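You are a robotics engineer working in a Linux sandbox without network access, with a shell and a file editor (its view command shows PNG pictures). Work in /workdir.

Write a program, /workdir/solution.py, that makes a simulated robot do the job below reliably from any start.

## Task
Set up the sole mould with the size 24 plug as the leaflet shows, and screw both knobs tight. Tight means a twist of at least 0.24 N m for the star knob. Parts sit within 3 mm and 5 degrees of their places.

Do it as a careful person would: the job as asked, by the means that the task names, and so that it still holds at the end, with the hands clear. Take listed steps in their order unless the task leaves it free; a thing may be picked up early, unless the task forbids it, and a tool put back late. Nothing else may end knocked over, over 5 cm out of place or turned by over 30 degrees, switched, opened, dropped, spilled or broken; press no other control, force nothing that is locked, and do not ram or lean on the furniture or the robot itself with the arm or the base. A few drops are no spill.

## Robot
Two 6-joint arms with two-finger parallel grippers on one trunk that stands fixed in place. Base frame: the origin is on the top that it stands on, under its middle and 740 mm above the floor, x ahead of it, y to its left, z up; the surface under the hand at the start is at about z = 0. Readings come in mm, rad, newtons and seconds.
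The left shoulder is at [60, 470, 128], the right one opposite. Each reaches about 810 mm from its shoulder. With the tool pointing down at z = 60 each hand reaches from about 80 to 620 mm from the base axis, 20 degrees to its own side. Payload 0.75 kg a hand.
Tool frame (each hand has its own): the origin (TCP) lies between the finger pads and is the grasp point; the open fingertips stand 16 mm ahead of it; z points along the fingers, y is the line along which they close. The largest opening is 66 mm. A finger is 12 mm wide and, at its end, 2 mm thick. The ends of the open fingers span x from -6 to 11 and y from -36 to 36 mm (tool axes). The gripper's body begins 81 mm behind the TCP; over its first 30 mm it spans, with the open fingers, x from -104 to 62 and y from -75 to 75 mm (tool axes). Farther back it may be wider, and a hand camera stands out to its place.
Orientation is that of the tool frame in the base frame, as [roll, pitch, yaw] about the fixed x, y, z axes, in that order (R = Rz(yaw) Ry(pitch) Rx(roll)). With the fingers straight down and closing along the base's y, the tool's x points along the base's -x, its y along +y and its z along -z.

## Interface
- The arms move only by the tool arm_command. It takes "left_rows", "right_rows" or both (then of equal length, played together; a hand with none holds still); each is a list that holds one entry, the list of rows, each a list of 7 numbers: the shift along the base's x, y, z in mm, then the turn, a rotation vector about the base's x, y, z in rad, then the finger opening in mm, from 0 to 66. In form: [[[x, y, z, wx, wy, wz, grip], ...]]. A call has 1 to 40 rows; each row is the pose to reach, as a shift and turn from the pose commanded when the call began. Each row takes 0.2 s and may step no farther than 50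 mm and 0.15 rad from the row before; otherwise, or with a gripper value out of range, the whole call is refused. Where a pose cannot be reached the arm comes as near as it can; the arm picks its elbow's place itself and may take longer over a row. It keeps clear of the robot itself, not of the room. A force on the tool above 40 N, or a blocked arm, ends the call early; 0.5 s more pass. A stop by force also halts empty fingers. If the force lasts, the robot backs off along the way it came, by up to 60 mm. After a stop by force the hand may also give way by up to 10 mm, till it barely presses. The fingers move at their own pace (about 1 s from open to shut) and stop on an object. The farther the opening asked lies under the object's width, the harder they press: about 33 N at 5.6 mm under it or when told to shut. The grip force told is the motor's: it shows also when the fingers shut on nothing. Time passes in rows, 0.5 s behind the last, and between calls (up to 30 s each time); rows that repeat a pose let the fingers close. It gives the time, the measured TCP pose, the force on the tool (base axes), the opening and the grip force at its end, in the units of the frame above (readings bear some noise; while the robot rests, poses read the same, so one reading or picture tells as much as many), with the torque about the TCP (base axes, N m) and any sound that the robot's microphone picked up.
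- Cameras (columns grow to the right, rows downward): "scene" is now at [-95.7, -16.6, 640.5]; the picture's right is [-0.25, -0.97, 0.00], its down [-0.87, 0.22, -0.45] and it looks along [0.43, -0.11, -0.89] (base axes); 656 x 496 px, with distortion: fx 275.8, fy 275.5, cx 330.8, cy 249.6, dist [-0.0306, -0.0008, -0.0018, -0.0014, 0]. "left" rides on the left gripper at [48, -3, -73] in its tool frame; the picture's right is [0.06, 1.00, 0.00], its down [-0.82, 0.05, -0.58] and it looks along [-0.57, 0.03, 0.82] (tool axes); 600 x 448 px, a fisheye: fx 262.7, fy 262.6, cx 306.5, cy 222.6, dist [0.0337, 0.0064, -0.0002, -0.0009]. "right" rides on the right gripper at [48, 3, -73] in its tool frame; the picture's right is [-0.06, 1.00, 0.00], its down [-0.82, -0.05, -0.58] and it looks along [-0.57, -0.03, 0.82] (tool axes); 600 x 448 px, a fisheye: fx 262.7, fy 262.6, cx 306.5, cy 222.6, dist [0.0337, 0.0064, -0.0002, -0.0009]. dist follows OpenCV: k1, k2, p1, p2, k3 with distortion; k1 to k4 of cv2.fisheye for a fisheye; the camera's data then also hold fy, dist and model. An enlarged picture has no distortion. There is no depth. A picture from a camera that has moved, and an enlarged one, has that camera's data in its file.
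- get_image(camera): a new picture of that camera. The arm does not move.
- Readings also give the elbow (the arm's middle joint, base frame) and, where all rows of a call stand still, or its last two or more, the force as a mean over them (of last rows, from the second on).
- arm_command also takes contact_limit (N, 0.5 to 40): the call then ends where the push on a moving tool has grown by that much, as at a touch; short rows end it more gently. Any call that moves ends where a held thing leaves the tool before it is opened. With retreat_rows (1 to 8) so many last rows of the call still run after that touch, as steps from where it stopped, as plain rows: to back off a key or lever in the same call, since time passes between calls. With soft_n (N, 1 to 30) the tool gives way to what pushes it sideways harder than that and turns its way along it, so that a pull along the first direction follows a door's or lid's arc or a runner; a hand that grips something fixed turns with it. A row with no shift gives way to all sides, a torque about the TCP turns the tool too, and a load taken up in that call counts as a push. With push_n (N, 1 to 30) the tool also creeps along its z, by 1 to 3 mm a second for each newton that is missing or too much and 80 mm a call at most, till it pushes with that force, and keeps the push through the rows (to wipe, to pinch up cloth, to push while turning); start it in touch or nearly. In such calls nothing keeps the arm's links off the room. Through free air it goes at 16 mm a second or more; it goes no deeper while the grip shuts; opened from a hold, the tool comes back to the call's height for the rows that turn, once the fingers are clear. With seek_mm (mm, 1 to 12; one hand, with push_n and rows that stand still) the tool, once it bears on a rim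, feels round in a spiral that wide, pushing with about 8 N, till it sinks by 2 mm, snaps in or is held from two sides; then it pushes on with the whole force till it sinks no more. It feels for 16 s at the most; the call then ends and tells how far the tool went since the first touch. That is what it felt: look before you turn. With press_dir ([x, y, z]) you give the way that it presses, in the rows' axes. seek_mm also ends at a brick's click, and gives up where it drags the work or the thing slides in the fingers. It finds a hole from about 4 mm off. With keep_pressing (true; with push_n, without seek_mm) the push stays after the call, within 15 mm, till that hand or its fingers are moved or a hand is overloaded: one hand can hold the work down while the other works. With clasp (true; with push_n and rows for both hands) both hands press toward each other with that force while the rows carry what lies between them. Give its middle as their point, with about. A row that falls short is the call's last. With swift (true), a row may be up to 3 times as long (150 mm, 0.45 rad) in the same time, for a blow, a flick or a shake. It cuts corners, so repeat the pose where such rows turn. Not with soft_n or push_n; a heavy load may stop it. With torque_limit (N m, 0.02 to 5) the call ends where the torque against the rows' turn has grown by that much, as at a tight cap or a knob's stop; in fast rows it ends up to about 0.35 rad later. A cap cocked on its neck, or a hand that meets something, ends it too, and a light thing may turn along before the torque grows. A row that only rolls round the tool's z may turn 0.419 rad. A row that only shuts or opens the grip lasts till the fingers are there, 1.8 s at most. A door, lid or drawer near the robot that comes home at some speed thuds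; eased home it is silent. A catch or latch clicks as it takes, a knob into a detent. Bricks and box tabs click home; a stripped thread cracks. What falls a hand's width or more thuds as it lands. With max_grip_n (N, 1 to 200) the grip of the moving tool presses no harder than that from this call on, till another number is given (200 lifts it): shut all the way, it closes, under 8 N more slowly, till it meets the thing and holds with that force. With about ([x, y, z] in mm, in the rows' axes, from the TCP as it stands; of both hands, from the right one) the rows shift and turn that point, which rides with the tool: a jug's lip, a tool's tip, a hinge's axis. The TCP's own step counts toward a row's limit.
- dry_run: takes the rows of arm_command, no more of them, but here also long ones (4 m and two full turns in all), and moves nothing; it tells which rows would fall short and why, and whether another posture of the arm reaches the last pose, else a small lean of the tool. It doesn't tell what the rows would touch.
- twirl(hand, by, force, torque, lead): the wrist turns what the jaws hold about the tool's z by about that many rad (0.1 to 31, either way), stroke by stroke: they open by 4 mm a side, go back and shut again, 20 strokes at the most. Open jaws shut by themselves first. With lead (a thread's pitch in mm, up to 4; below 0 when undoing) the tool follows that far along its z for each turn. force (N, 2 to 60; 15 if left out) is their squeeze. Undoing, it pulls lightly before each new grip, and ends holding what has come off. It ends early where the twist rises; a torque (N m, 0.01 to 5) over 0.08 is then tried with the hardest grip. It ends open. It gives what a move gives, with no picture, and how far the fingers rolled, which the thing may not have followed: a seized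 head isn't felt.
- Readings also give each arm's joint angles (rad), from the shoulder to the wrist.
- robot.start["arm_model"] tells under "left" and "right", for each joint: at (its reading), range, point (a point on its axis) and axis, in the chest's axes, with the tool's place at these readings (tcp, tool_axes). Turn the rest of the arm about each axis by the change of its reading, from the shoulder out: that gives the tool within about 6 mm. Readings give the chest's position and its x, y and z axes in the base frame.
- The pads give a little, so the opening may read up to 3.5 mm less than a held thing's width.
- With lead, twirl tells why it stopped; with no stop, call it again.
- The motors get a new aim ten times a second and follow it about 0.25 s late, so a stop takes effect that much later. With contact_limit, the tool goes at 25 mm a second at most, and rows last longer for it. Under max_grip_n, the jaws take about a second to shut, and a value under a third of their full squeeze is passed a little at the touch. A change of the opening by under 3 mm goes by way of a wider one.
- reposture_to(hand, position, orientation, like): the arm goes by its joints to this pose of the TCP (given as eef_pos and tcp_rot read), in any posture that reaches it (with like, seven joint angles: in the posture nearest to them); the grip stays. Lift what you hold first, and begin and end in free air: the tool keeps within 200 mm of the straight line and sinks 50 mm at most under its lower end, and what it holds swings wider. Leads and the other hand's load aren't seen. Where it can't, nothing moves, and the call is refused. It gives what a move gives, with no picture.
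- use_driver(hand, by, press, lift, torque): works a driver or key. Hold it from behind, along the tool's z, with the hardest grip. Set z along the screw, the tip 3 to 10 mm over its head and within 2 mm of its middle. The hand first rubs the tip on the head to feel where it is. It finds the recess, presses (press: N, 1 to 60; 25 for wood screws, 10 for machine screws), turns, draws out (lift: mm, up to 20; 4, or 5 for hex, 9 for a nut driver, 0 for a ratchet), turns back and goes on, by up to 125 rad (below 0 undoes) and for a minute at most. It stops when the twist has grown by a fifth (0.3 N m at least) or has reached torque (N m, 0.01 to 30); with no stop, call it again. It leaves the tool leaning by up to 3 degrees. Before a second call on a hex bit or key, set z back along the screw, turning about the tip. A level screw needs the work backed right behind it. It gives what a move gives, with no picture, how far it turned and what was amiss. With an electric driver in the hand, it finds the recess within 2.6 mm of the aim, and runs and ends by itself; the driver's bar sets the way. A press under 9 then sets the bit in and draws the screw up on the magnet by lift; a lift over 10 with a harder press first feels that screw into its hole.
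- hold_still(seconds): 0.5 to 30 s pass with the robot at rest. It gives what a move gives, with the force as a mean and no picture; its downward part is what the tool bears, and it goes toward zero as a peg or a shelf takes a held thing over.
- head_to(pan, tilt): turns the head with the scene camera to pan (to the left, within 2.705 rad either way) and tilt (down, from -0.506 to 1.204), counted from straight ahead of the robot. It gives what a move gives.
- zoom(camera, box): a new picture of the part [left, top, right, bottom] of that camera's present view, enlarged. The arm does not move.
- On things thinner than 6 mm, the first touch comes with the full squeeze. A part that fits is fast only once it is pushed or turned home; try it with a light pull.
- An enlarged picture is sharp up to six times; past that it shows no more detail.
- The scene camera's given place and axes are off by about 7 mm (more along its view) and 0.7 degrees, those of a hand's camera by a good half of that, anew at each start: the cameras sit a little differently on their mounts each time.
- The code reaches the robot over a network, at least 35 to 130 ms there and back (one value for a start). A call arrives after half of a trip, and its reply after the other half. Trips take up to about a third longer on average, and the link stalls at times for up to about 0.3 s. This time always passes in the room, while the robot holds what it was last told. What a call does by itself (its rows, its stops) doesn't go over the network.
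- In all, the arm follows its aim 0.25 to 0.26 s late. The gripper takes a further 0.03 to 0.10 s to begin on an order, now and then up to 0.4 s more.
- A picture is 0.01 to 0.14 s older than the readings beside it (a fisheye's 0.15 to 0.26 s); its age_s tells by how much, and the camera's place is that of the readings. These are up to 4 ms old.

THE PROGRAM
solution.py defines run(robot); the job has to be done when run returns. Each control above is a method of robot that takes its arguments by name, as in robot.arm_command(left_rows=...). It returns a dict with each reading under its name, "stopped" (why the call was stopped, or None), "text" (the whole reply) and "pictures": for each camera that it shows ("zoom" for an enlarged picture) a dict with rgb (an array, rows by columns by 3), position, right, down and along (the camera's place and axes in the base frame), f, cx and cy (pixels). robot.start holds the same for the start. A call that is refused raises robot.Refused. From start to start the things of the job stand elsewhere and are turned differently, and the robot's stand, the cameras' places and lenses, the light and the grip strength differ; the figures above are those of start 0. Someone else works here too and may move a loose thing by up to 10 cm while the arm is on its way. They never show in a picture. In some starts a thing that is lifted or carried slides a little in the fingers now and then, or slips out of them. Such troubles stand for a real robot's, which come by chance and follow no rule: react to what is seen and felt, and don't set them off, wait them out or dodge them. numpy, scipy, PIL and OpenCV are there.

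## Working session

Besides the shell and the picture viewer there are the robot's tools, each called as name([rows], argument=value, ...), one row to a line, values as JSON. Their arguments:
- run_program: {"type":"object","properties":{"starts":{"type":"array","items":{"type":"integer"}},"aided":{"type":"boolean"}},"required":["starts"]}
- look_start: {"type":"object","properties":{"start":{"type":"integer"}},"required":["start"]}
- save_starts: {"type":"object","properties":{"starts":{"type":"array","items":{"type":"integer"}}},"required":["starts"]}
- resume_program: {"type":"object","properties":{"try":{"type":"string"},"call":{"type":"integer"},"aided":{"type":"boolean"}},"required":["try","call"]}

Start 0 reads:
time_s: 0.0
left_eef_pos: [313.8, 162.7, 278.1]
left_tcp_rot: [3.129, -0.009, 3.138]
left_force: [0.6, 1.0, -0.3]
left_wrist_torque: [0.01, -0.02, 0.0]
left_gripper_width: 65.9
left_gripper_force: 0.0
left_joint angles: [0.881, 0.166, 0.0, 1.19, 0.0, 1.801, 0.876]
left_elbow: [129.0, 386.0, 413.9]
right_eef_pos: [345.8, -70.3, 232.9]
right_tcp_rot: [-3.129, -0.012, -3.138]
right_force: [-0.3, 0.1, 0.4]
right_wrist_torque: [0.0, 0.0, 0.0]
right_gripper_width: 65.9
right_gripper_force: 0.1
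right_joint angles: [0.949, 0.538, 0.0, 0.771, 0.003, 1.848, 0.946]
right_elbow: [179.0, -303.9, 354.9]
chest position: [0.0, -0.1, 127.8]
chest axes: [[1.0, -0.0002, 0.0], [0.0002, 1.0, 0.0], [0.0, 0.0, 1.0]]
head pan, tilt: [-0.253, 1.107]
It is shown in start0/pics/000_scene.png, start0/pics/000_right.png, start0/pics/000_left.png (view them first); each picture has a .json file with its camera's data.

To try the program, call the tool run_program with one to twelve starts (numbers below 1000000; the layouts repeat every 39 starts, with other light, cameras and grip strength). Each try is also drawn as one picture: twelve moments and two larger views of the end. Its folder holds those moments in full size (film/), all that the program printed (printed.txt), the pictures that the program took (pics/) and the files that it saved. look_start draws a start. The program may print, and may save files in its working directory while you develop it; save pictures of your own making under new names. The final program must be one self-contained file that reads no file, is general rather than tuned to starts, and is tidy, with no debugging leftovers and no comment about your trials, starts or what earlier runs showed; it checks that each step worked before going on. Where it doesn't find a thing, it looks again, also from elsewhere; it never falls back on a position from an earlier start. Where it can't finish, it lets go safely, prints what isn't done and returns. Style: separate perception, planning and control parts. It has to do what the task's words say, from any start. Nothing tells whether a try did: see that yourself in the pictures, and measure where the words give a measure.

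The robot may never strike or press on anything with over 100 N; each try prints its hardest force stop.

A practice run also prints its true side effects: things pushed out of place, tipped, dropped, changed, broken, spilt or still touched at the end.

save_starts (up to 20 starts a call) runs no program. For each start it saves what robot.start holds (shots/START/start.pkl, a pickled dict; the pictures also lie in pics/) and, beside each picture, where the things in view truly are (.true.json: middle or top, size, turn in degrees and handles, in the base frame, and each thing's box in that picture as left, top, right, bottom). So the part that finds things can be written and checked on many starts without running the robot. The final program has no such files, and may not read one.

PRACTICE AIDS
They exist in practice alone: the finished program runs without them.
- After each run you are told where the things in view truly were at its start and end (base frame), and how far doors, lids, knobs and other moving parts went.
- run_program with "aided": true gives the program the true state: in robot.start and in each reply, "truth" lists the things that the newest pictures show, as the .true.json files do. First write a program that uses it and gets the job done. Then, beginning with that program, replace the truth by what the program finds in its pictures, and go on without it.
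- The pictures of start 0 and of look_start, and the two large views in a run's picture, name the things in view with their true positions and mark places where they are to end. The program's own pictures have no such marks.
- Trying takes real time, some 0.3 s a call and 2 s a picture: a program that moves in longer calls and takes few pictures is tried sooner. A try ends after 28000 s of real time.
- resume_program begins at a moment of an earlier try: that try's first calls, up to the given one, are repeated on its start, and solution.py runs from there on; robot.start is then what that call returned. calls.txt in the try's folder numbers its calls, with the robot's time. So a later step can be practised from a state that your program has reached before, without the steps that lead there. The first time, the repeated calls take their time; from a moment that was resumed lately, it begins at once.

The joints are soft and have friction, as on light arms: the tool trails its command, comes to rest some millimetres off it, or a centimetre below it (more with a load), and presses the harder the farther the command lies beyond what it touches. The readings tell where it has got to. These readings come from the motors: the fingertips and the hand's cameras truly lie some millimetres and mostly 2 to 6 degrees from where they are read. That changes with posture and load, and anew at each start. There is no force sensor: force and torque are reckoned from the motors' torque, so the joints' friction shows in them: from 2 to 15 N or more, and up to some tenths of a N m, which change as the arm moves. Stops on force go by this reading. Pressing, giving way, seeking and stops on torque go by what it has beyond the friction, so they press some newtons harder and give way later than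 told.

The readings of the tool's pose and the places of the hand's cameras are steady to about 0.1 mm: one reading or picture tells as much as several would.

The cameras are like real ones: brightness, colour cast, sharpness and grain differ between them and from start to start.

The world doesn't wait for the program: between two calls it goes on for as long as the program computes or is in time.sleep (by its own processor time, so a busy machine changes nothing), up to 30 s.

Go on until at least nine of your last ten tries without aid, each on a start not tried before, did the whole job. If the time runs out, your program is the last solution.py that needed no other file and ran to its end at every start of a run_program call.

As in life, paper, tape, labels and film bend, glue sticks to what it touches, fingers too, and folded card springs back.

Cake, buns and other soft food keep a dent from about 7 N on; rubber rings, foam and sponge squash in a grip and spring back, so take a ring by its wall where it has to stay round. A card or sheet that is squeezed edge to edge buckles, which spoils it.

```bash
cd /workdir; ls -laR . | head -50; for f in start0/pics/*.json; do echo $f; cat $f; echo; done; nproc; free -g; python3 -c "import cv2,scipy,numpy;print(cv2.__version__,scipy.__version__,numpy.__version__)"
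```

```text
.:
total 16
drwxr-xr-x  4 agent agent 4096 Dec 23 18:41 .
drwxr-xr-x 22 root  root  4096 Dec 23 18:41 ..
drwxr-xr-x  2 agent agent 4096 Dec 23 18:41 pics
drwxr-xr-x  3 agent agent 4096 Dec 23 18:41 start0

./pics:
total 8
drwxr-xr-x 2 agent agent 4096 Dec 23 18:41 .
drwxr-xr-x 4 agent agent 4096 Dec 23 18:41 ..

./start0:
total 12
drwxr-xr-x 3 agent agent 4096 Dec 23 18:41 .
drwxr-xr-x 4 agent agent 4096 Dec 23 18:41 ..
drwxr-xr-x 2 agent agent 4096 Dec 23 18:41 pics

./start0/pics:
total 1220
drwxr-xr-x 2 agent agent   4096 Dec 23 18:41 .
drwxr-xr-x 3 agent agent   4096 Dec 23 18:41 ..
-rw-r--r-- 1 agent agent    272 Jan  1  1970 000_left.json
-rw-r--r-- 1 agent agent 353596 Jan  1  1970 000_left.png
-rw-r--r-- 1 agent agent    274 Jan  1  1970 000_right.json
-rw-r--r-- 1 agent agent 359306 Jan  1  1970 000_right.png
-rw-r--r-- 1 agent agent    277 Jan  1  1970 000_scene.json
-rw-r--r-- 1 agent agent 509597 Jan  1  1970 000_scene.png
start0/pics/000_left.json
{"position": [266.5, 157.9, 351.4], "right": [-0.0555, 0.9984, 0.0127], "down": [0.8229, 0.0385, 0.5668], "along": [0.5654, 0.0419, -0.8238], "f": 262.7, "cx": 306.5, "cy": 222.6, "fy": 262.6, "dist": [0.0337, 0.0064, -0.0002, -0.0009], "model": "fisheye", "age_s": 0.222}
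start0/pics/000_right.json
{"position": [298.8, -67.2, 306.6], "right": [0.0564, 0.9983, -0.0132], "down": [0.8244, -0.0391, 0.5646], "along": [0.5632, -0.0427, -0.8252], "f": 262.7, "cx": 306.5, "cy": 222.6, "fy": 262.6, "dist": [0.0337, 0.0064, -0.0002, -0.0009], "model": "fisheye", "age_s": 0.195}
start0/pics/000_scene.json
{"position": [-95.7, -16.6, 640.5], "right": [-0.2503, -0.9682, 0.0], "down": [-0.8654, 0.2238, -0.4484], "along": [0.4341, -0.1122, -0.8939], "f": 275.8, "cx": 330.8, "cy": 249.6, "fy": 275.5, "dist": [-0.0306, -0.0008, -0.0018, -0.0014, 0], "model": "radial", "age_s": 0.066}
2
               total        used        free      shared  buff/cache   available
Mem:               3           0           3           0           0           3
Swap:              0           0           0
4.12.0 1.16.1 2.3.5
```

View /workdir/start0/pics/000_scene.png

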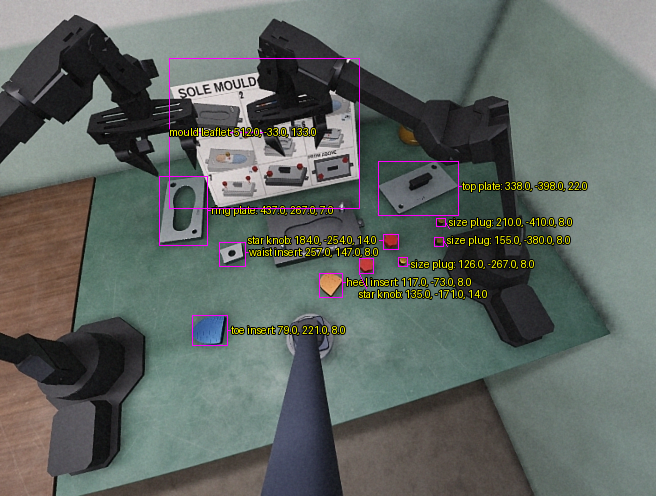

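View /workdir/start0/pics/000_right.png

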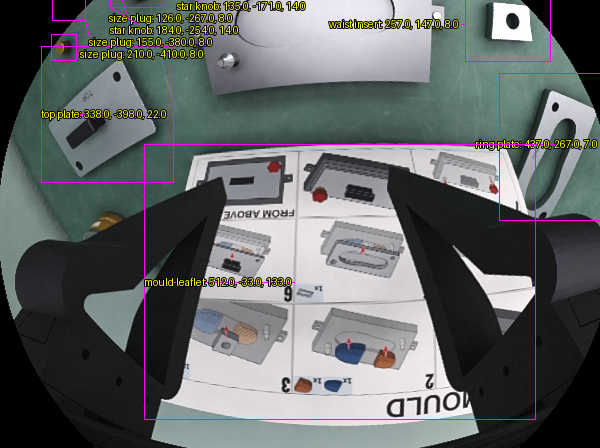

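View /workdir/start0/pics/000_left.png

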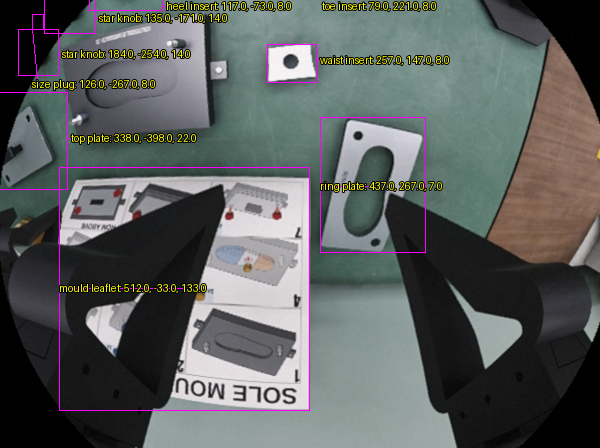

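save_starts(starts=[0,1,2,3,4,5,6,7,8,9,10,11,12,13,14,15,16,17,18,19])

```text
shots/0: start.pkl, pics/000_scene.true.json, pics/000_right.true.json, pics/000_left.true.json
shots/1: start.pkl, pics/000_scene.true.json, pics/000_right.true.json, pics/000_left.true.json
shots/2: start.pkl, pics/000_scene.true.json, pics/000_right.true.json, pics/000_left.true.json
shots/3: start.pkl, pics/000_scene.true.json, pics/000_right.true.json, pics/000_left.true.json
shots/4: start.pkl, pics/000_scene.true.json, pics/000_right.true.json, pics/000_left.true.json
shots/5: start.pkl, pics/000_scene.true.json, pics/000_right.true.json, pics/000_left.true.json
shots/6: start.pkl, pics/000_scene.true.json, pics/000_right.true.json, pics/000_left.true.json
shots/7: start.pkl, pics/000_scene.true.json, pics/000_right.true.json, pics/000_left.true.json
shots/8: start.pkl, pics/000_scene.true.json, pics/000_right.true.json, pics/000_left.true.json
shots/9: start.pkl, pics/000_scene.true.json, pics/000_right.true.json, pics/000_left.true.json
shots/10: start.pkl, pics/000_scene.true.json, pics/000_right.true.json, pics/000_left.true.json
shots/11: start.pkl, pics/000_scene.true.json, pics/000_right.true.json, pics/000_left.true.json
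shots/12: start.pkl, pics/000_scene.true.json, pics/000_right.true.json, pics/000_left.true.json
shots/13: start.pkl, pics/000_scene.true.json, pics/000_right.true.json, pics/000_left.true.json
shots/14: start.pkl, pics/000_scene.true.json, pics/000_right.true.json, pics/000_left.true.json
shots/15: start.pkl, pics/000_scene.true.json, pics/000_right.true.json, pics/000_left.true.json
shots/16: start.pkl, pics/000_scene.true.json, pics/000_right.true.json, pics/000_left.true.json
shots/17: start.pkl, pics/000_scene.true.json, pics/000_right.true.json, pics/000_left.true.json
shots/18: start.pkl, pics/000_scene.true.json, pics/000_right.true.json, pics/000_left.true.json
shots/19: start.pkl, pics/000_scene.true.json, pics/000_right.true.json, pics/000_left.true.json
```

look_start(start=1)

```text
time_s: 0.0
left_eef_pos: [293.0, 198.1, 294.0]
left_tcp_rot: [3.132, -0.009, 3.138]
left_force: [-0.8, 0.2, -0.3]
left_wrist_torque: [0.01, 0.0, -0.02]
left_gripper_width: 66.0
left_gripper_force: 0.0
left_joint angles: [0.86, 0.03, 0.0, 1.314, 0.002, 1.812, 0.857]
left_elbow: [105.0, 417.8, 426.2]
right_eef_pos: [346.1, -66.5, 232.6]
right_tcp_rot: [-3.128, -0.011, -3.137]
right_force: [0.1, -0.2, -0.4]
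right_wrist_torque: [0.03, 0.01, 0.01]
right_gripper_width: 66.0
right_gripper_force: 0.2
right_joint angles: [0.953, 0.56, 0.0, 0.735, 0.002, 1.864, 0.948]
right_elbow: [181.1, -299.1, 351.2]
chest position: [-0.0, 0.1, 128.0]
chest axes: [[1.0, -0.0002, 0.0], [0.0002, 1.0, 0.0], [0.0, 0.0, 1.0]]
head pan, tilt: [0.003, 0.874]
pictures: runs/002_start1/pics/000_scene.png, runs/002_start1/pics/000_right.png, runs/002_start1/pics/000_left.png
```

```bash
cd /workdir; ls shots/0 shots/0/pics; cat shots/0/pics/000_scene.true.json; echo; python3 -c "
import pickle
d=pickle.load(open('shots/0/start.pkl','rb'))
for k,v in d.items():
    if k=='pictures':
        for c,p in v.items(): print(c,{a:(b if a!='rgb' else b.shape) for a,b in p.items()})
    else: print(k,repr(v))
"
```

```text
shots/0:
pics
start.pkl

shots/0/pics:
000_left.json
000_left.png
000_left.true.json
000_right.json
000_right.png
000_right.true.json
000_scene.json
000_scene.png
000_scene.true.json
{"time_s": 0.0, "things": [{"name": "heel insert", "centre": [117.0, -73.0, 8.0], "size": [46.0, 49.0, 16.0], "yaw": -141.0, "tilt": 0, "foot_top_z": [0.0, 16.0], "box": [319, 273, 342, 297]}, {"name": "waist insert", "centre": [257.0, 147.0, 8.0], "size": [41.0, 58.0, 16.0], "yaw": 8.0, "tilt": 0, "foot_top_z": [0.0, 16.0], "box": [219, 242, 245, 266]}, {"name": "toe insert", "centre": [79.0, 221.0, 8.0], "size": [66.0, 62.0, 16.0], "yaw": 75.0, "tilt": 0, "foot_top_z": [0.0, 16.0], "box": [192, 315, 227, 345]}, {"name": "size plug", "centre": [126.0, -267.0, 8.0], "size": [18.0, 18.0, 16.0], "yaw": -141.0, "tilt": 0, "foot_top_z": [0.0, 16.0], "box": [398, 257, 407, 266]}, {"name": "ring plate", "centre": [437.0, 267.0, 7.0], "size": [210.0, 110.0, 14.0], "yaw": -6.0, "tilt": 0, "foot_top_z": [0.0, 14.0], "box":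 [159, 176, 207, 245]}, {"name": "top plate", "centre": [338.0, -398.0, 22.0], "size": [210.0, 110.0, 43.0], "yaw": -77.0, "tilt": 0, "foot_top_z": [0.0, 43.0], "box": [378, 161, 458, 215]}, {"name": "star knob", "centre": [135.0, -171.0, 14.0], "size": [36.0, 36.0, 27.0], "yaw": -150.0, "tilt": 0, "foot_top_z": [0.0, 27.0], "box": [359, 258, 373, 273]}, {"name": "star knob", "centre": [184.0, -254.0, 14.0], "size": [36.0, 36.0, 27.0], "yaw": -93.0, "tilt": 0, "foot_top_z": [0.0, 27.0], "box": [383, 234, 398, 249]}, {"name": "mould leaflet", "centre": [512.0, -33.0, 133.0], "size": [420.0, 193.0, 265.0], "yaw": -90.0, "tilt": 0, "foot_top_z": [0.0, 265.0], "box": [169, 58, 359, 208]}, {"name": "size plug", "centre": [155.0, -380.0, 8.0], "size": [18.0, 18.0, 16.0], "yaw": -90.0, "tilt": 0, "foot_top_z": [0.0, 16.0], "box": [434, 237, 443, 246]}, {"name": "size plug", "centre": [210.0, -410.0, 8.0], "size": [18.0, 18.0, 16.0], "yaw": -90.0, "tilt": 0, "foot_top_z": [0.0, 16.0], "box": [436, 218, 445, 226]}]}
stopped None
text 'time_s: 0.0\nleft_eef_pos: [313.8, 162.7, 278.1]\nleft_tcp_rot: [3.129, -0.009, 3.138]\nleft_force: [0.6, 1.0, -0.3]\nleft_wrist_torque: [0.01, -0.02, 0.0]\nleft_gripper_width: 65.9\nleft_gripper_force: 0.0\nleft_joint angles: [0.881, 0.166, 0.0, 1.19, 0.0, 1.801, 0.876]\nleft_elbow: [129.0, 386.0, 413.9]\nright_eef_pos: [345.8, -70.3, 232.9]\nright_tcp_rot: [-3.129, -0.012, -3.138]\nright_force: [-0.3, 0.1, 0.4]\nright_wrist_torque: [0.0, 0.0, 0.0]\nright_gripper_width: 65.9\nright_gripper_force: 0.1\nright_joint angles: [0.949, 0.538, 0.0, 0.771, 0.003, 1.848, 0.946]\nright_elbow: [179.0, -303.9, 354.9]\nchest position: [0.0, -0.1, 127.8]\nchest axes: [[1.0, -0.0002, 0.0], [0.0002, 1.0, 0.0], [0.0, 0.0, 1.0]]\nhead pan, tilt: [-0.253, 1.107]'
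time_s 0.0
left_eef_pos [313.8, 162.7, 278.1]
left_tcp_rot [3.129, -0.009, 3.138]
left_force [0.6, 1.0, -0.3]
left_wrist_torque [0.01, -0.02, 0.0]
left_gripper_width 65.9
left_gripper_force 0.0
left_joint angles [0.881, 0.166, 0.0, 1.19, 0.0, 1.801, 0.876]
left_elbow [129.0, 386.0, 413.9]
right_eef_pos [345.8, -70.3, 232.9]
right_tcp_rot [-3.129, -0.012, -3.138]
right_force [-0.3, 0.1, 0.4]
right_wrist_torque [0.0, 0.0, 0.0]
right_gripper_width 65.9
right_gripper_force 0.1
right_joint angles [0.949, 0.538, 0.0, 0.771, 0.003, 1.848, 0.946]
right_elbow [179.0, -303.9, 354.9]
chest position [0.0, -0.1, 127.8]
chest axes [[1.0, -0.0002, 0.0], [0.0002, 1.0, 0.0], [0.0, 0.0, 1.0]]
head pan, tilt [-0.253, 1.107]
scene {'position': array([-95.7, -16.6, 640.5]), 'right': array([-0.2503, -0.9682,  0.    ]), 'down': array([-0.8654,  0.2238, -0.4484]), 'along': array([ 0.4341, -0.1122, -0.8939]), 'f': 275.8, 'cx': 330.8, 'cy': 249.6, 'fy': 275.5, 'dist': array([-0.0306, -0.0008, -0.0018, -0.0014,  0.    ]), 'model': 'radial', 'age_s': 0.066, 'rgb': (496, 656, 3)}
right {'position': array([298.8, -67.2, 306.6]), 'right': array([ 0.0564,  0.9983, -0.0132]), 'down': array([ 0.8244, -0.0391,  0.5646]), 'along': array([ 0.5632, -0.0427, -0.8252]), 'f': 262.7, 'cx': 306.5, 'cy': 222.6, 'fy': 262.6, 'dist': array([ 0.0337,  0.0064, -0.0002, -0.0009]), 'model': 'fisheye', 'age_s': 0.195, 'rgb': (448, 600, 3)}
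left {'position': array([266.5, 157.9, 351.4]), 'right': array([-0.0555,  0.9984,  0.0127]), 'down': array([0.8229, 0.0385, 0.5668]), 'along': array([ 0.5654,  0.0419, -0.8238]), 'f': 262.7, 'cx': 306.5, 'cy': 222.6, 'fy': 262.6, 'dist': array([ 0.0337,  0.0064, -0.0002, -0.0009]), 'model': 'fisheye', 'age_s': 0.222, 'rgb': (448, 600, 3)}
arm_model {'left': {'at': [0.88104, 0.16668, 0.0, 1.18997, -0.0007, 1.80066, 0.87581], 'range': [[-3.05433, 3.05433], [-1.81514, 1.22173], [0.0, 0.0], [0.03491, 3.10669], [-3.05433, 3.05433], [-1.8326, 2.19911], [-3.05433, 3.05433]], 'point': [[60.0, 470.0, -48.0], [60.0, 470.0, 0.0], [60.0, 470.0, 0.0], [129.0, 386.3, 286.0], [253.4, 235.6, 328.5], [315.6, 160.2, 349.8], [314.6, 161.5, 245.0]], 'axis': [[0.0, 0.0, -1.0], [0.7713, 0.6364, 0.0], [0.0, 0.0, 0.0], [0.7713, 0.6364, 0.0], [-0.6219, 0.7537, -0.2126], [0.7713, 0.6365, 0.0007], [0.0094, -0.0125, 0.9999]], 'slides': [False, False, False, False, False, False, False], 'tcp': [313.8, 162.7, 150.1], 'tool_axes': [[-1.0, 0.0041, 0.0086], [0.0042, 0.9999, 0.0124], [-0.0086, 0.0125, -0.9999]]}, 'right': {'at': [0.94911, 0.53809, 0.0, 0.77144, 0.00314, 1.849, 0.94579], 'range': [[-3.05433, 3.05433], [-1.81514, 1.22173], [0.0, 0.0], [0.03491, 3.10669], [-3.05433, 3.05433], [-1.8326, 2.19911], [-3.05433, 3.05433]], 'point': [[60.0, -470.0, -48.0], [60.0, -470.0, 0.0], [60.0, -470.0, 0.0], [179.3, -303.5, 227.1], [291.9, -146.4, 278.8], [348.1, -67.9, 304.6], [346.9, -69.1, 199.9]], 'axis': [[0.0, 0.0, 1.0], [-0.8129, 0.5825, 0.0], [0.0, 0.0, 0.0], [-0.8129, 0.5825, 0.0], [0.5627, 0.7853, 0.2583], [-0.8133, 0.5818, 0.003], [-0.0122, -0.012, -0.9999]], 'slides': [False, False, False, False, False, False, False], 'tcp': [345.8, -70.3, 104.9], 'tool_axes': [[-0.9999, -0.0032, 0.0115], [-0.0033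, 0.9999, -0.0119], [-0.0114, -0.012, -0.9999]]}}
```

View /workdir/runs/002_start1/pics/000_scene.png

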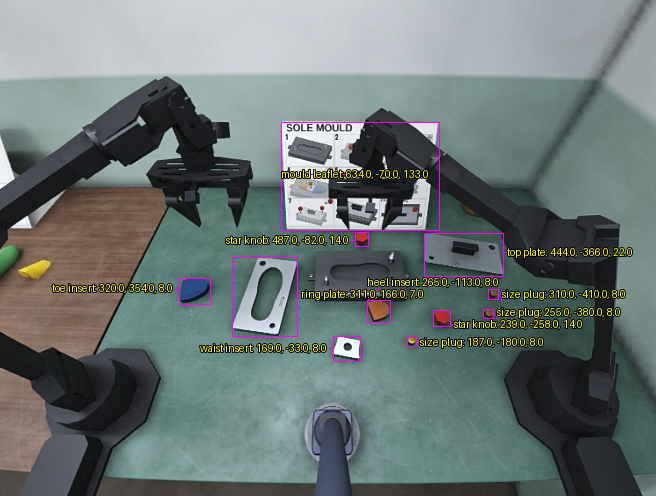

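save_starts(starts=[20,21,22,23,24,25,26,27,28,29,30,31,32,33,34,35,36,37,38])

```text
shots/20: start.pkl, pics/000_scene.true.json, pics/000_right.true.json, pics/000_left.true.json
shots/21: start.pkl, pics/000_scene.true.json, pics/000_right.true.json, pics/000_left.true.json
shots/22: start.pkl, pics/000_scene.true.json, pics/000_right.true.json, pics/000_left.true.json
shots/23: start.pkl, pics/000_scene.true.json, pics/000_right.true.json, pics/000_left.true.json
shots/24: start.pkl, pics/000_scene.true.json, pics/000_right.true.json, pics/000_left.true.json
shots/25: start.pkl, pics/000_scene.true.json, pics/000_right.true.json, pics/000_left.true.json
shots/26: start.pkl, pics/000_scene.true.json, pics/000_right.true.json, pics/000_left.true.json
shots/27: start.pkl, pics/000_scene.true.json, pics/000_right.true.json, pics/000_left.true.json
shots/28: start.pkl, pics/000_scene.true.json, pics/000_right.true.json, pics/000_left.true.json
shots/29: start.pkl, pics/000_scene.true.json, pics/000_right.true.json, pics/000_left.true.json
shots/30: start.pkl, pics/000_scene.true.json, pics/000_right.true.json, pics/000_left.true.json
shots/31: start.pkl, pics/000_scene.true.json, pics/000_right.true.json, pics/000_left.true.json
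shots/32: start.pkl, pics/000_scene.true.json, pics/000_right.true.json, pics/000_left.true.json
shots/33: start.pkl, pics/000_scene.true.json, pics/000_right.true.json, pics/000_left.true.json
shots/34: start.pkl, pics/000_scene.true.json, pics/000_right.true.json, pics/000_left.true.json
shots/35: start.pkl, pics/000_scene.true.json, pics/000_right.true.json, pics/000_left.true.json
shots/36: start.pkl, pics/000_scene.true.json, pics/000_right.true.json, pics/000_left.true.json
shots/37: start.pkl, pics/000_scene.true.json, pics/000_right.true.json, pics/000_left.true.json
shots/38: start.pkl, pics/000_scene.true.json, pics/000_right.true.json, pics/000_left.true.json
```

```bash
cd /workdir; mkdir -p dev tmp; cat > dev/mont.py <<'E'
import cv2,numpy as np,sys
def mont(ims,cols,scale=1):
    h=max(i.shape[0] for i in ims); w=max(i.shape[1] for i in ims)
    rows=(len(ims)+cols-1)//cols
    out=np.zeros((rows*h,cols*w,3),np.uint8)
    for k,i in enumerate(ims):
        r,c=divmod(k,cols); out[r*h:r*h+i.shape[0],c*w:c*w+i.shape[1]]=i
    if scale!=1: out=cv2.resize(out,None,fx=scale,fy=scale,interpolation=cv2.INTER_AREA if scale<1 else cv2.INTER_CUBIC)
    return out
if __name__=='__main__':
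    out,cols,scale=sys.argv[1],int(sys.argv[2]),float(sys.argv[3])
    ims=[]
    for f in sys.argv[4:]:
        i=cv2.imread(f); cv2.putText(i,'/'.join(f.split('/')[-3:])[-34:],(3,14),0,0.45,(0,255,255),1); ims.append(i)
    cv2.imwrite(out,mont(ims,cols,scale))
E
python3 dev/mont.py tmp/m.png 3 1 $(for i in 2 3 4 5 6 7 8 9 10; do echo shots/$i/pics/000_scene.png; done)
python3 - <<'E'
import json,pickle
for s in range(20):
    t=json.load(open(f'shots/{s}/pics/000_scene.true.json'))
    d=pickle.load(open(f'shots/{s}/start.pkl','rb'))
    print(s,d['head pan, tilt'],d['arm_model']['left']['point'][1],' '.join(f"{x['name'].split()[0][:4]}({x['centre'][0]:.0f},{x['centre'][1]:.0f},{x['yaw']:.0f})" for x in t['things']))
E
```

```text
0 [-0.253, 1.107] [60.0, 470.0, 0.0] heel(117,-73,-141) wais(257,147,8) toe(79,221,75) size(126,-267,-141) ring(437,267,-6) top(338,-398,-77) star(135,-171,-150) star(184,-254,-93) moul(512,-33,-90) size(155,-380,-90) size(210,-410,-90)
1 [0.003, 0.874] [60.0, 470.0, 0.0] heel(265,-113,106) wais(169,-33,169) toe(320,354,-79) size(187,-180,-91) ring(311,166,-8) top(444,-366,-102) star(487,-82,133) star(239,-258,121) moul(634,-70,-90) size(255,-380,-90) size(310,-410,-90)
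2 [-0.026, 0.976] [60.0, 470.0, 0.0] heel(168,269,59) wais(74,322,-78) toe(206,134,-176) size(207,-328,72) ring(429,199,67) top(448,-440,180) star(316,-252,174) star(483,-237,114) moul(634,-70,-90) size(255,-380,-90) size(310,-410,-90)
3 [0.012, 1.065] [60.0, 470.0, 0.0] heel(137,-94,144) wais(215,-42,172) toe(267,187,67) size(91,-347,2) ring(291,376,-25) top(406,-382,-143) star(371,-219,-77) star(97,-218,-69) moul(525,38,-90) size(205,-330,-90) size(260,-360,-90)
4 [-0.026, 1.068] [60.0, 470.0, 0.0] heel(139,-34,-64) wais(57,192,-83) toe(337,419,-22) size(90,-116,-161) ring(317,222,-176) top(409,-305,94) star(238,-189,170) star(89,-310,162) moul(552,100,-86) size(205,-330,-90) size(260,-360,-90)
5 [0.084, 1.107] [60.0, 470.0, 0.0] heel(165,14,140) wais(302,319,-2) toe(240,517,-157) size(254,-201,-30) ring(500,368,-10) top(457,-343,119) star(110,-129,-53) star(150,-331,159) size(310,-310,-90) size(255,-280,-90) seal(645,-370,-78)
6 [0.159, 1.059] [60.0, 470.0, 0.0] heel(202,101,41) wais(184,257,178) toe(230,522,175) size(87,-358,14) ring(459,413,34) top(438,-311,105) star(180,-74,43) star(393,-137,-104) seal(595,-370,-78) size(260,-310,-90) size(205,-280,-90)
7 [0.103, 1.037] [60.0, 470.0, 0.0] heel(209,2,-138) wais(237,170,169) toe(117,240,-161) size(133,13,-50) ring(374,404,-18) top(422,-311,-96) star(252,-368,128) star(449,-148,-2) moul(616,144,-93) size(255,-280,-90) size(310,-310,-90)
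8 [-0.161, 1.002] [60.0, 470.0, 0.0] heel(197,-150,30) wais(467,119,39) toe(105,150,157) size(106,-281,-7) ring(356,338,-32) top(337,-535,-158) star(228,-18,-13) star(435,-227,80) moul(620,-8,-89) size(255,-380,-90) size(310,-410,-90)
9 [-0.094, 1.091] [60.0, 470.0, 0.0] heel(159,135,-58) wais(163,2,43) toe(433,373,70) size(374,-308,-8) ring(381,199,176) top(127,-221,135) star(477,-24,-69) star(298,-482,150) moul(634,-70,-90) size(255,-380,-90)
10 [-0.22, 1.175] [60.0, 470.0, 0.0] heel(60,107,16) wais(234,52,-128) toe(305,245,-80) size(466,-361,7) ring(429,187,-97) top(175,-158,-95) star(286,-322,117) star(467,-505,66) moul(630,-90,-91) size(255,-380,-90) size(310,-410,-90)
11 [0.171, 0.997] [60.0, 470.0, 0.0] heel(402,225,45) wais(171,2,-136) toe(213,229,-121) size(99,28,-67) ring(356,448,-29) top(403,-266,-1) star(115,-196,-35) star(279,-148,-96) seal(595,-370,-78) size(260,-310,-90) size(205,-280,-90)
12 [0.105, 1.147] [60.0, 470.0, 0.0] heel(219,134,13) wais(487,93,24) toe(324,220,-97) size(223,-240,-165) ring(321,426,24) top(449,-217,-97) star(168,-294,-172) star(296,-169,-17) size(255,-280,-90) size(310,-310,-90) moul(634,30,-90)
13 [-0.113, 0.99] [60.0, 470.0, 0.0] heel(209,-94,29) wais(295,107,-154) toe(281,336,143) size(226,-318,-155) ring(547,292,91) top(443,-328,-95) star(256,-223,139) star(219,81,112) moul(634,-70,-90) size(255,-380,-90) size(310,-410,-90)
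14 [-0.08, 1.075] [60.0, 470.0, 0.0] heel(60,103,-180) wais(247,56,121) toe(338,341,-118) size(242,-197,32) ring(406,186,175) top(437,-363,82) star(222,-76,-34) star(120,-323,-61) moul(634,-70,-90) size(255,-380,-90)
15 [0.04, 0.901] [60.0, 470.0, 0.0] heel(316,233,-15) wais(156,202,-22) toe(274,466,4) size(155,-379,-71) ring(508,302,7) top(414,-410,-95) star(315,-203,169) star(98,-316,-106) moul(573,-4,-80) size(255,-330,-90) size(310,-360,-90)
16 [0.009, 1.023] [60.0, 470.0, 0.0] heel(441,110,-90) wais(176,-87,112) toe(219,408,113) size(248,-61,-157) ring(459,284,-110) top(396,-382,92) star(466,-19,102) star(297,-258,-176) moul(604,-124,-90) size(255,-380,-90) size(310,-410,-90)
17 [0.0, 1.059] [60.0, 470.0, 0.0] heel(223,134,51) wais(102,264,36) toe(310,384,-104) size(298,-244,105) ring(452,305,84) top(436,-290,-94) star(279,-423,128) star(95,-241,121) size(255,-280,-90) moul(632,30,-90) size(310,-310,-90)
18 [-0.061, 1.079] [60.0, 470.0, 0.0] heel(237,58,-81) wais(416,298,-39) toe(235,178,-76) size(145,107,64) ring(533,380,-95) top(443,-412,101) star(468,-194,-157) star(189,-380,-37) moul(631,-33,-90) size(255,-280,-90) size(310,-310,-90)
19 [-0.014, 1.058] [60.0, 470.0, 0.0] heel(181,-41,-39) wais(145,350,155) toe(150,224,18) size(221,-183,17) ring(424,244,97) top(415,-331,78) star(487,-25,-32) star(106,-10,30) moul(631,-107,-90) size(255,-330,-90) size(310,-360,-90)
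```

View /workdir/tmp/m.png

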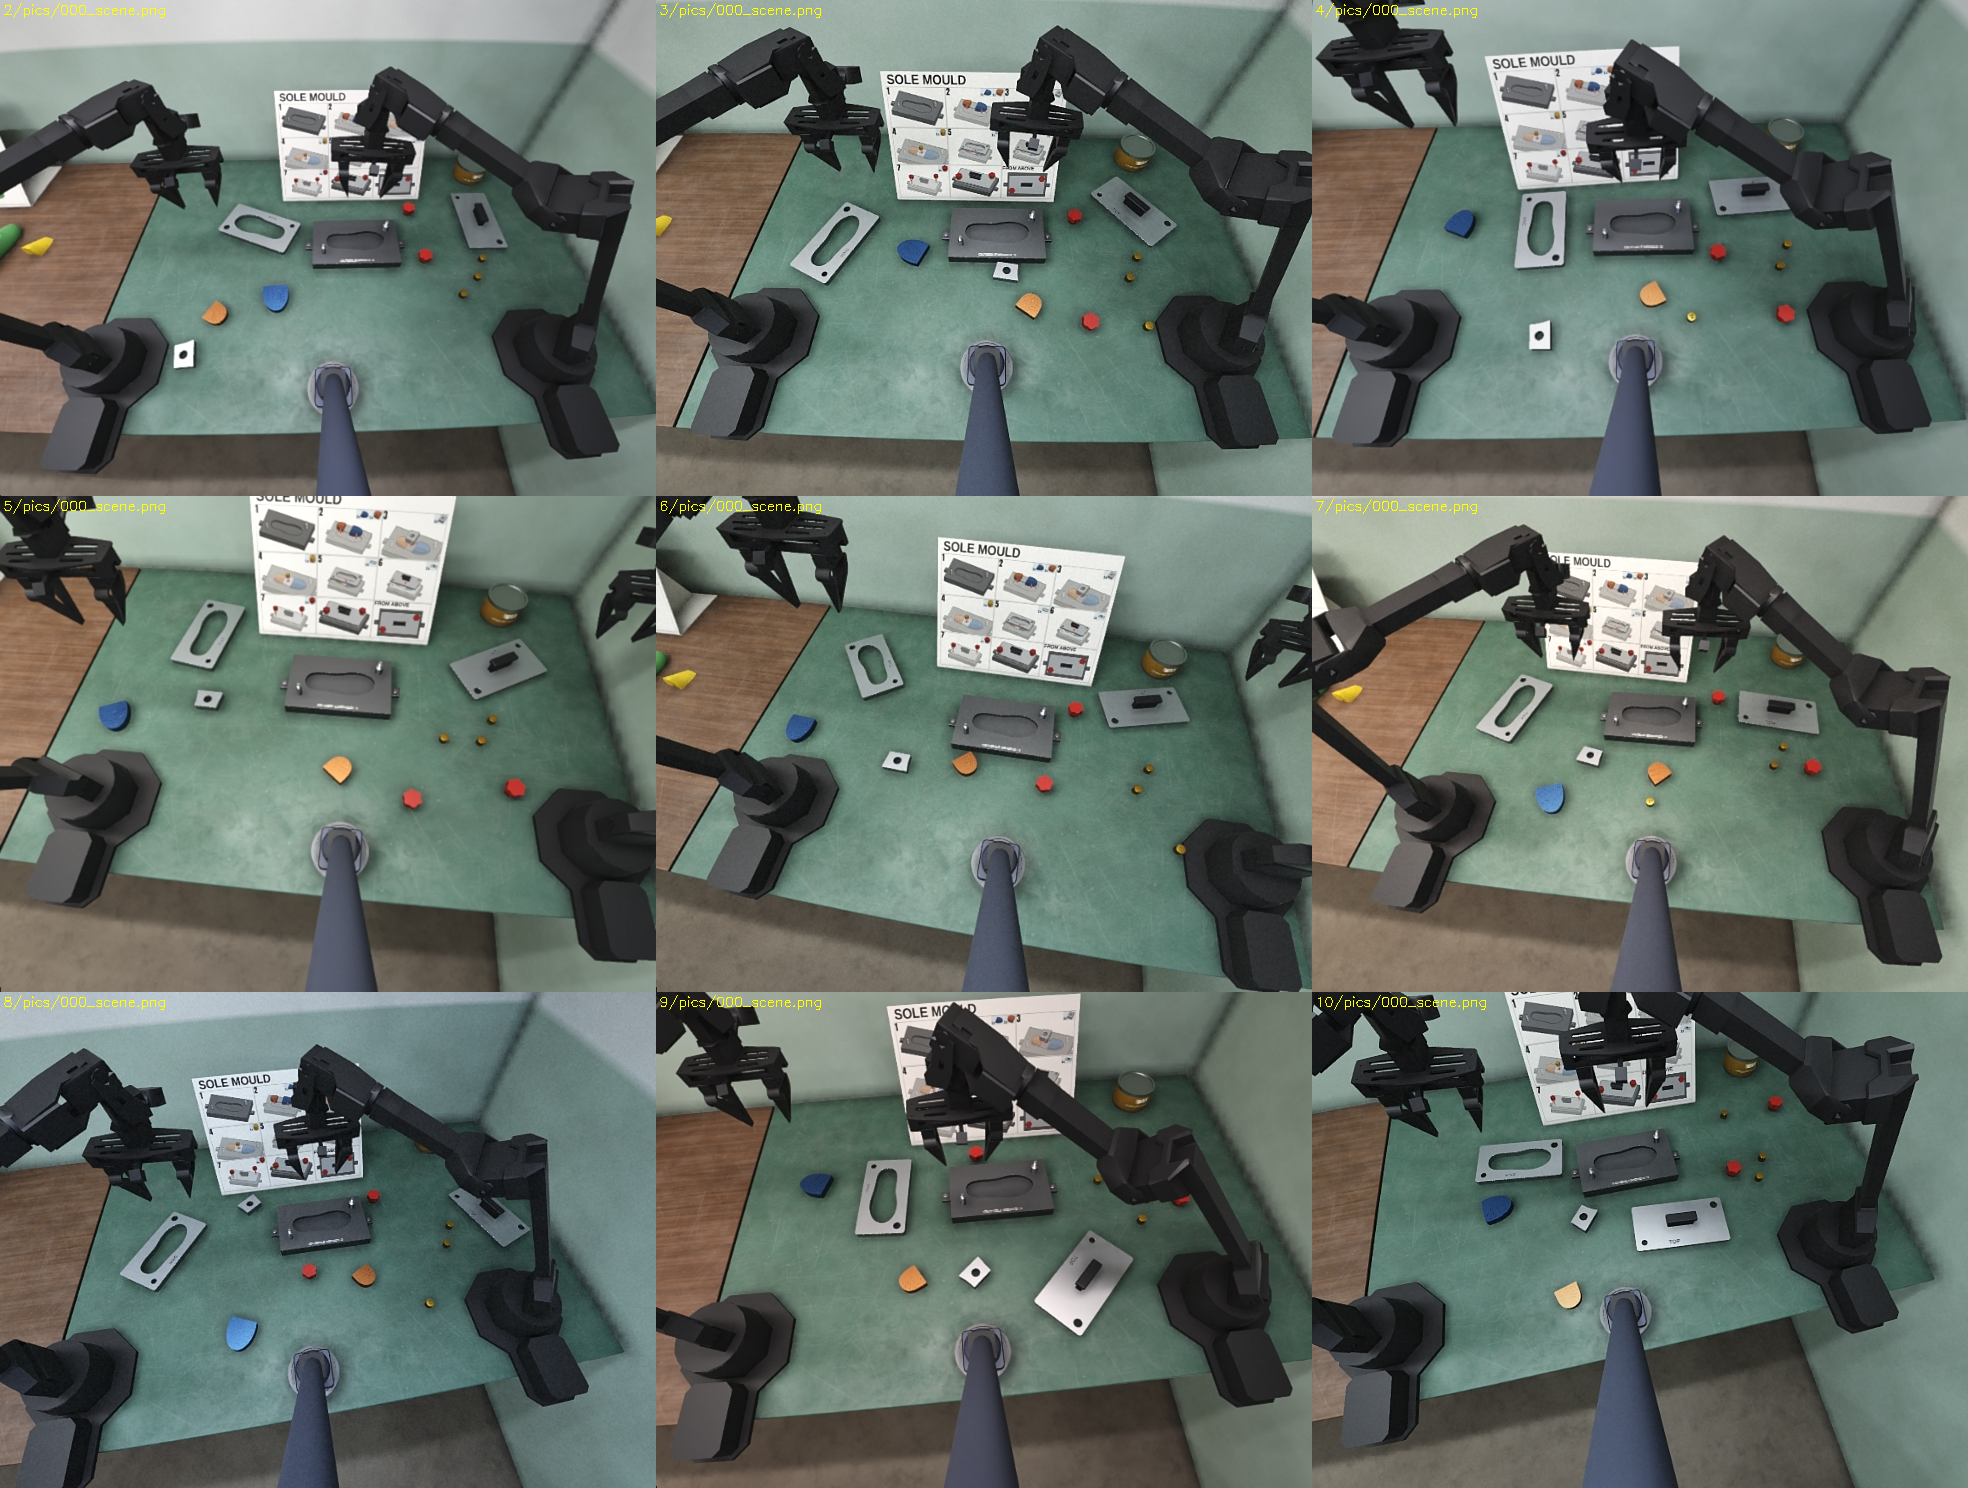

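```bash
cd /workdir; cat > solution.py <<'E'
import numpy as np
def run(robot):
    print(robot.start.get('truth'))
    r=robot.head_to(pan=0.084,tilt=0.95)
    print(r['text'])
    r=robot.get_image(camera='scene')
    print(r['text'])
    for box in ([235,20,475,200],[240,40,350,122],[340,40,450,122],[250,100,360,182],[340,100,450,182],[275,180,405,278],[420,230,530,312],[150,140,270,260],[440,160,560,250]):
        r=robot.zoom(camera='scene',box=box)
        p=r['pictures']['zoom']; print(r['text'],{k:(v if k!='rgb' else v.shape) for k,v in p.items()})
E
```

```text
(no output)
```

run_program(starts=[5], aided=true)

```text
start 5: the program ran to its end; ended at 2 s after 11 calls; force stops 0; side effects: none; picture: runs/004_start5/film.png
truly, at the start (base frame, mm): heel insert middle [165.0, 14.0, 8.0], turned 140.0 degrees; waist insert middle [302.0, 319.0, 8.0], turned -2.0 degrees; toe insert middle [240.0, 517.0, 8.0], turned -157.0 degrees; size plug middle [254.0, -201.0, 8.0], turned -30.0 degrees; ring plate middle [500.0, 368.0, 7.0], turned -10.0 degrees; top plate middle [457.0, -343.0, 22.0], turned 119.0 degrees; star knob middle [110.0, -129.0, 14.0], turned -53.0 degrees; star knob middle [150.0, -331.0, 14.0], turned 159.0 degrees; size plug middle [310.0, -310.0, 8.0], turned -90.0 degrees; size plug middle [255.0, -280.0, 8.0], turned -90.0 degrees; sealed wax tin middle [645.0, -370.0, 30.0], turned -78.0 degrees
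truly, at the end (base frame, mm): heel insert middle [165.0, 14.0, 8.0], turned 140.0 degrees; waist insert middle [302.0, 319.0, 8.0], turned -2.0 degrees; toe insert middle [240.0, 517.0, 8.0], turned -157.0 degrees; size plug middle [254.0, -201.0, 8.0], turned -30.0 degrees; ring plate middle [500.0, 368.0, 7.0], turned -10.0 degrees; top plate middle [457.0, -343.0, 22.0], turned 119.0 degrees; star knob middle [110.0, -129.0, 14.0], turned -53.0 degrees; star knob middle [150.0, -331.0, 14.0], turned 159.0 degrees; size plug middle [310.0, -310.0, 8.0], turned -90.0 degrees; size plug middle [255.0, -280.0, 8.0], turned -90.0 degrees; sealed wax tin middle [645.0, -370.0, 30.0], turned -78.0 degrees
 0.0489, -0.8127]), 'f': 895.9, 'cx': 260.0, 'cy': 631.5, 'age_s': 0.075, 'rgb': (502, 656, 3)}
5.90 times; it has an f, cx and cy of its own {'position': array([-82.8,   6.5, 651.8]), 'right': array([ 0.084 , -0.9965,  0.    ]), 'down': array([-0.8099, -0.0683, -0.5826]), 'along': array([ 0.5806,  0.0489, -0.8127]), 'f': 1967.8, 'cx': 540.5, 'cy': 1253.1, 'age_s': 0.065, 'rgb': (502, 656, 3)}
5.85 times; it has an f, cx and cy of its own {'position': array([-82.8,   6.5, 651.8]), 'right': array([ 0.084 , -0.9965,  0.    ]), 'down': array([-0.8099, -0.0683, -0.5826]), 'along': array([ 0.5806,  0.0489, -0.8127]), 'f': 1954.3, 'cx': -54.6, 'cy': 1248.2, 'age_s': 0.078, 'rgb': (502, 656, 3)}
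5.93 times; it has an f, cx and cy of its own {'position': array([-82.8,   6.5, 651.8]), 'right': array([ 0.084 , -0.9965,  0.    ]), 'down': array([-0.8099, -0.0683, -0.5826]), 'along': array([ 0.5806,  0.0489, -0.8127]), 'f': 1978.5, 'cx': 481.1, 'cy': 897.1, 'age_s': 0.091, 'rgb': (502, 656, 3)}
5.90 times; it has an f, cx and cy of its own {'position': array([-82.8,   6.5, 651.8]), 'right': array([ 0.084 , -0.9965,  0.    ]), 'down': array([-0.8099, -0.0683, -0.5826]), 'along': array([ 0.5806,  0.0489, -0.8127]), 'f': 1967.8, 'cx': -54.5, 'cy': 895.4, 'age_s': 0.081, 'rgb': (502, 656, 3)}
5.04 times; it has an f, cx and cy of its own {'position': array([-82.8,   6.5, 651.8]), 'right': array([ 0.084 , -0.9965,  0.    ]), 'down': array([-0.8099, -0.0683, -0.5826]), 'along': array([ 0.5806,  0.0489, -0.8127]), 'f': 1681.2, 'cx': 281.0, 'cy': 354.7, 'age_s': 0.061, 'rgb': (502, 656, 3)}
5.81 times; it has an f, cx and cy of its own {'position': array([-82.8,   6.5, 651.8]), 'right': array([ 0.084 , -0.9965,  0.    ]), 'down': array([-0.8099, -0.0683, -0.5826]), 'along': array([ 0.5806,  0.0489, -0.8127]), 'f': 1939.5, 'cx': -520.0, 'cy': 122.8, 'age_s': 0.074, 'rgb': (502, 656, 3)}
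4.14 times; it has an f, cx and cy of its own {'position': array([-82.8,   6.5, 651.8]), 'right': array([ 0.084 , -0.9965,  0.    ]), 'down': array([-0.8099, -0.0683, -0.5826]), 'along': array([ 0.5806,  0.0489, -0.8127]), 'f': 1380.7, 'cx': 831.2, 'cy': 457.3, 'age_s': 0.063, 'rgb': (502, 656, 3)}
5.29 times; it has an f, cx and cy of its own {'position': array([-82.8,   6.5, 651.8]), 'right': array([ 0.084 , -0.9965,  0.    ]), 'down': array([-0.8099, -0.0683, -0.5826]), 'along': array([ 0.5806,  0.0489, -0.8127]), 'f': 1764.6, 'cx': -580.2, 'cy': 489.5, 'age_s': 0.077, 'rgb': (502, 656, 3)}
```

```bash
cd /workdir; ls runs/004_start5 runs/004_start5/pics; head -c 2500 runs/004_start5/printed.txt; python3 dev/mont.py tmp/m.png 3 1 runs/004_start5/pics/*zoom.png
```

```text
runs/004_start5:
calls.txt
film
film.png
pics
printed.txt
solution.py

runs/004_start5/pics:
000_left.json
000_left.png
000_right.json
000_right.png
000_scene.json
000_scene.png
002_scene.json
002_scene.png
003_zoom.json
003_zoom.png
004_zoom.json
004_zoom.png
005_zoom.json
005_zoom.png
006_zoom.json
006_zoom.png
007_zoom.json
007_zoom.png
008_zoom.json
008_zoom.png
009_zoom.json
009_zoom.png
010_zoom.json
010_zoom.png
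011_zoom.json
011_zoom.png
[{'name': 'heel insert', 'centre': [165.0, 14.0, 8.0], 'size': [46.0, 49.0, 16.0], 'yaw': 140.0, 'tilt': 0, 'foot_top_z': [0.0, 16.0]}, {'name': 'waist insert', 'centre': [302.0, 319.0, 8.0], 'size': [41.0, 58.0, 16.0], 'yaw': -2.0, 'tilt': 0, 'foot_top_z': [0.0, 16.0]}, {'name': 'toe insert', 'centre': [240.0, 517.0, 8.0], 'size': [66.0, 62.0, 16.0], 'yaw': -157.0, 'tilt': 0, 'foot_top_z': [0.0, 16.0]}, {'name': 'size plug', 'centre': [254.0, -201.0, 8.0], 'size': [18.0, 18.0, 16.0], 'yaw': -30.0, 'tilt': 0, 'foot_top_z': [0.0, 16.0]}, {'name': 'ring plate', 'centre': [500.0, 368.0, 7.0], 'size': [210.0, 110.0, 14.0], 'yaw': -10.0, 'tilt': 0, 'foot_top_z': [0.0, 14.0]}, {'name': 'top plate', 'centre': [457.0, -343.0, 22.0], 'size': [210.0, 110.0, 43.0], 'yaw': 119.0, 'tilt': 0, 'foot_top_z': [0.0, 43.0]}, {'name': 'star knob', 'centre': [110.0, -129.0, 14.0], 'size': [36.0, 36.0, 27.0], 'yaw': -53.0, 'tilt': 0, 'foot_top_z': [0.0, 27.0]}, {'name': 'star knob', 'centre': [150.0, -331.0, 14.0], 'size': [36.0, 36.0, 27.0], 'yaw': 159.0, 'tilt': 0, 'foot_top_z': [0.0, 27.0]}, {'name': 'size plug', 'centre': [310.0, -310.0, 8.0], 'size': [18.0, 18.0, 16.0], 'yaw': -90.0, 'tilt': 0, 'foot_top_z': [0.0, 16.0]}, {'name': 'size plug', 'centre': [255.0, -280.0, 8.0], 'size': [18.0, 18.0, 16.0], 'yaw': -90.0, 'tilt': 0, 'foot_top_z': [0.0, 16.0]}, {'name': 'sealed wax tin', 'centre': [645.0, -370.0, 30.0], 'size': [98.0, 98.0, 60.0], 'yaw': -78.0, 'tilt': 0, 'foot_top_z': [0.0, 60.0]}]
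time_s: 1.2
left_eef_pos: [274.7, 396.8, 277.3]
left_tcp_rot: [3.138, -0.012, -3.141]
left_force: [0.2, 0.4, -0.2]
left_wrist_torque: [0.07, -0.02, -0.01]
left_gripper_width: 65.9
left_gripper_force: 0.0
left_joint angles: [0.328, -0.414, 0.0, 1.815, 0.0, 1.754, 0.328]
left_elbow: [-3.0, 491.1, 427.0]
right_eef_pos: [395.5, -470.8, 203.4]
right_tcp_rot: [-3.14, -0.014, 3.141]
right_force: [0.6, -0.1, -0.1]
right_wrist_torque: [-0.02, 0.03, 0.0]
right_gripper_width: 65.9
right_gripper_force: 0.1
right_joint angles: [0.0, -0.066, 0.0, 1.731, -0.002, 1.491, -0.002]
right_elbow: [100.0, -470.0, 431.1]
chest position: [-0.0, -0.0, 128.0]
chest axes: [[1.0, 0.0, 0.0], [0.0, 1.0, 0.0], [0.0, 0.0, 1.0]]
head pan, tilt: [0.084, 0.949]
taken
2.68 times; it has an f, cx and cy of its own {'position': array([-82.8,   6.5, 651.8]), 'right': array([ 0.084 , -0.9965,  0.    ]), 'down': array([-0.8099, -0.0683, -0.5826]), 'along': array([ 0.5806,  0.0489, -0.8127]), 'f': 895.9, 'cx': 260.0, 'cy': 631
```

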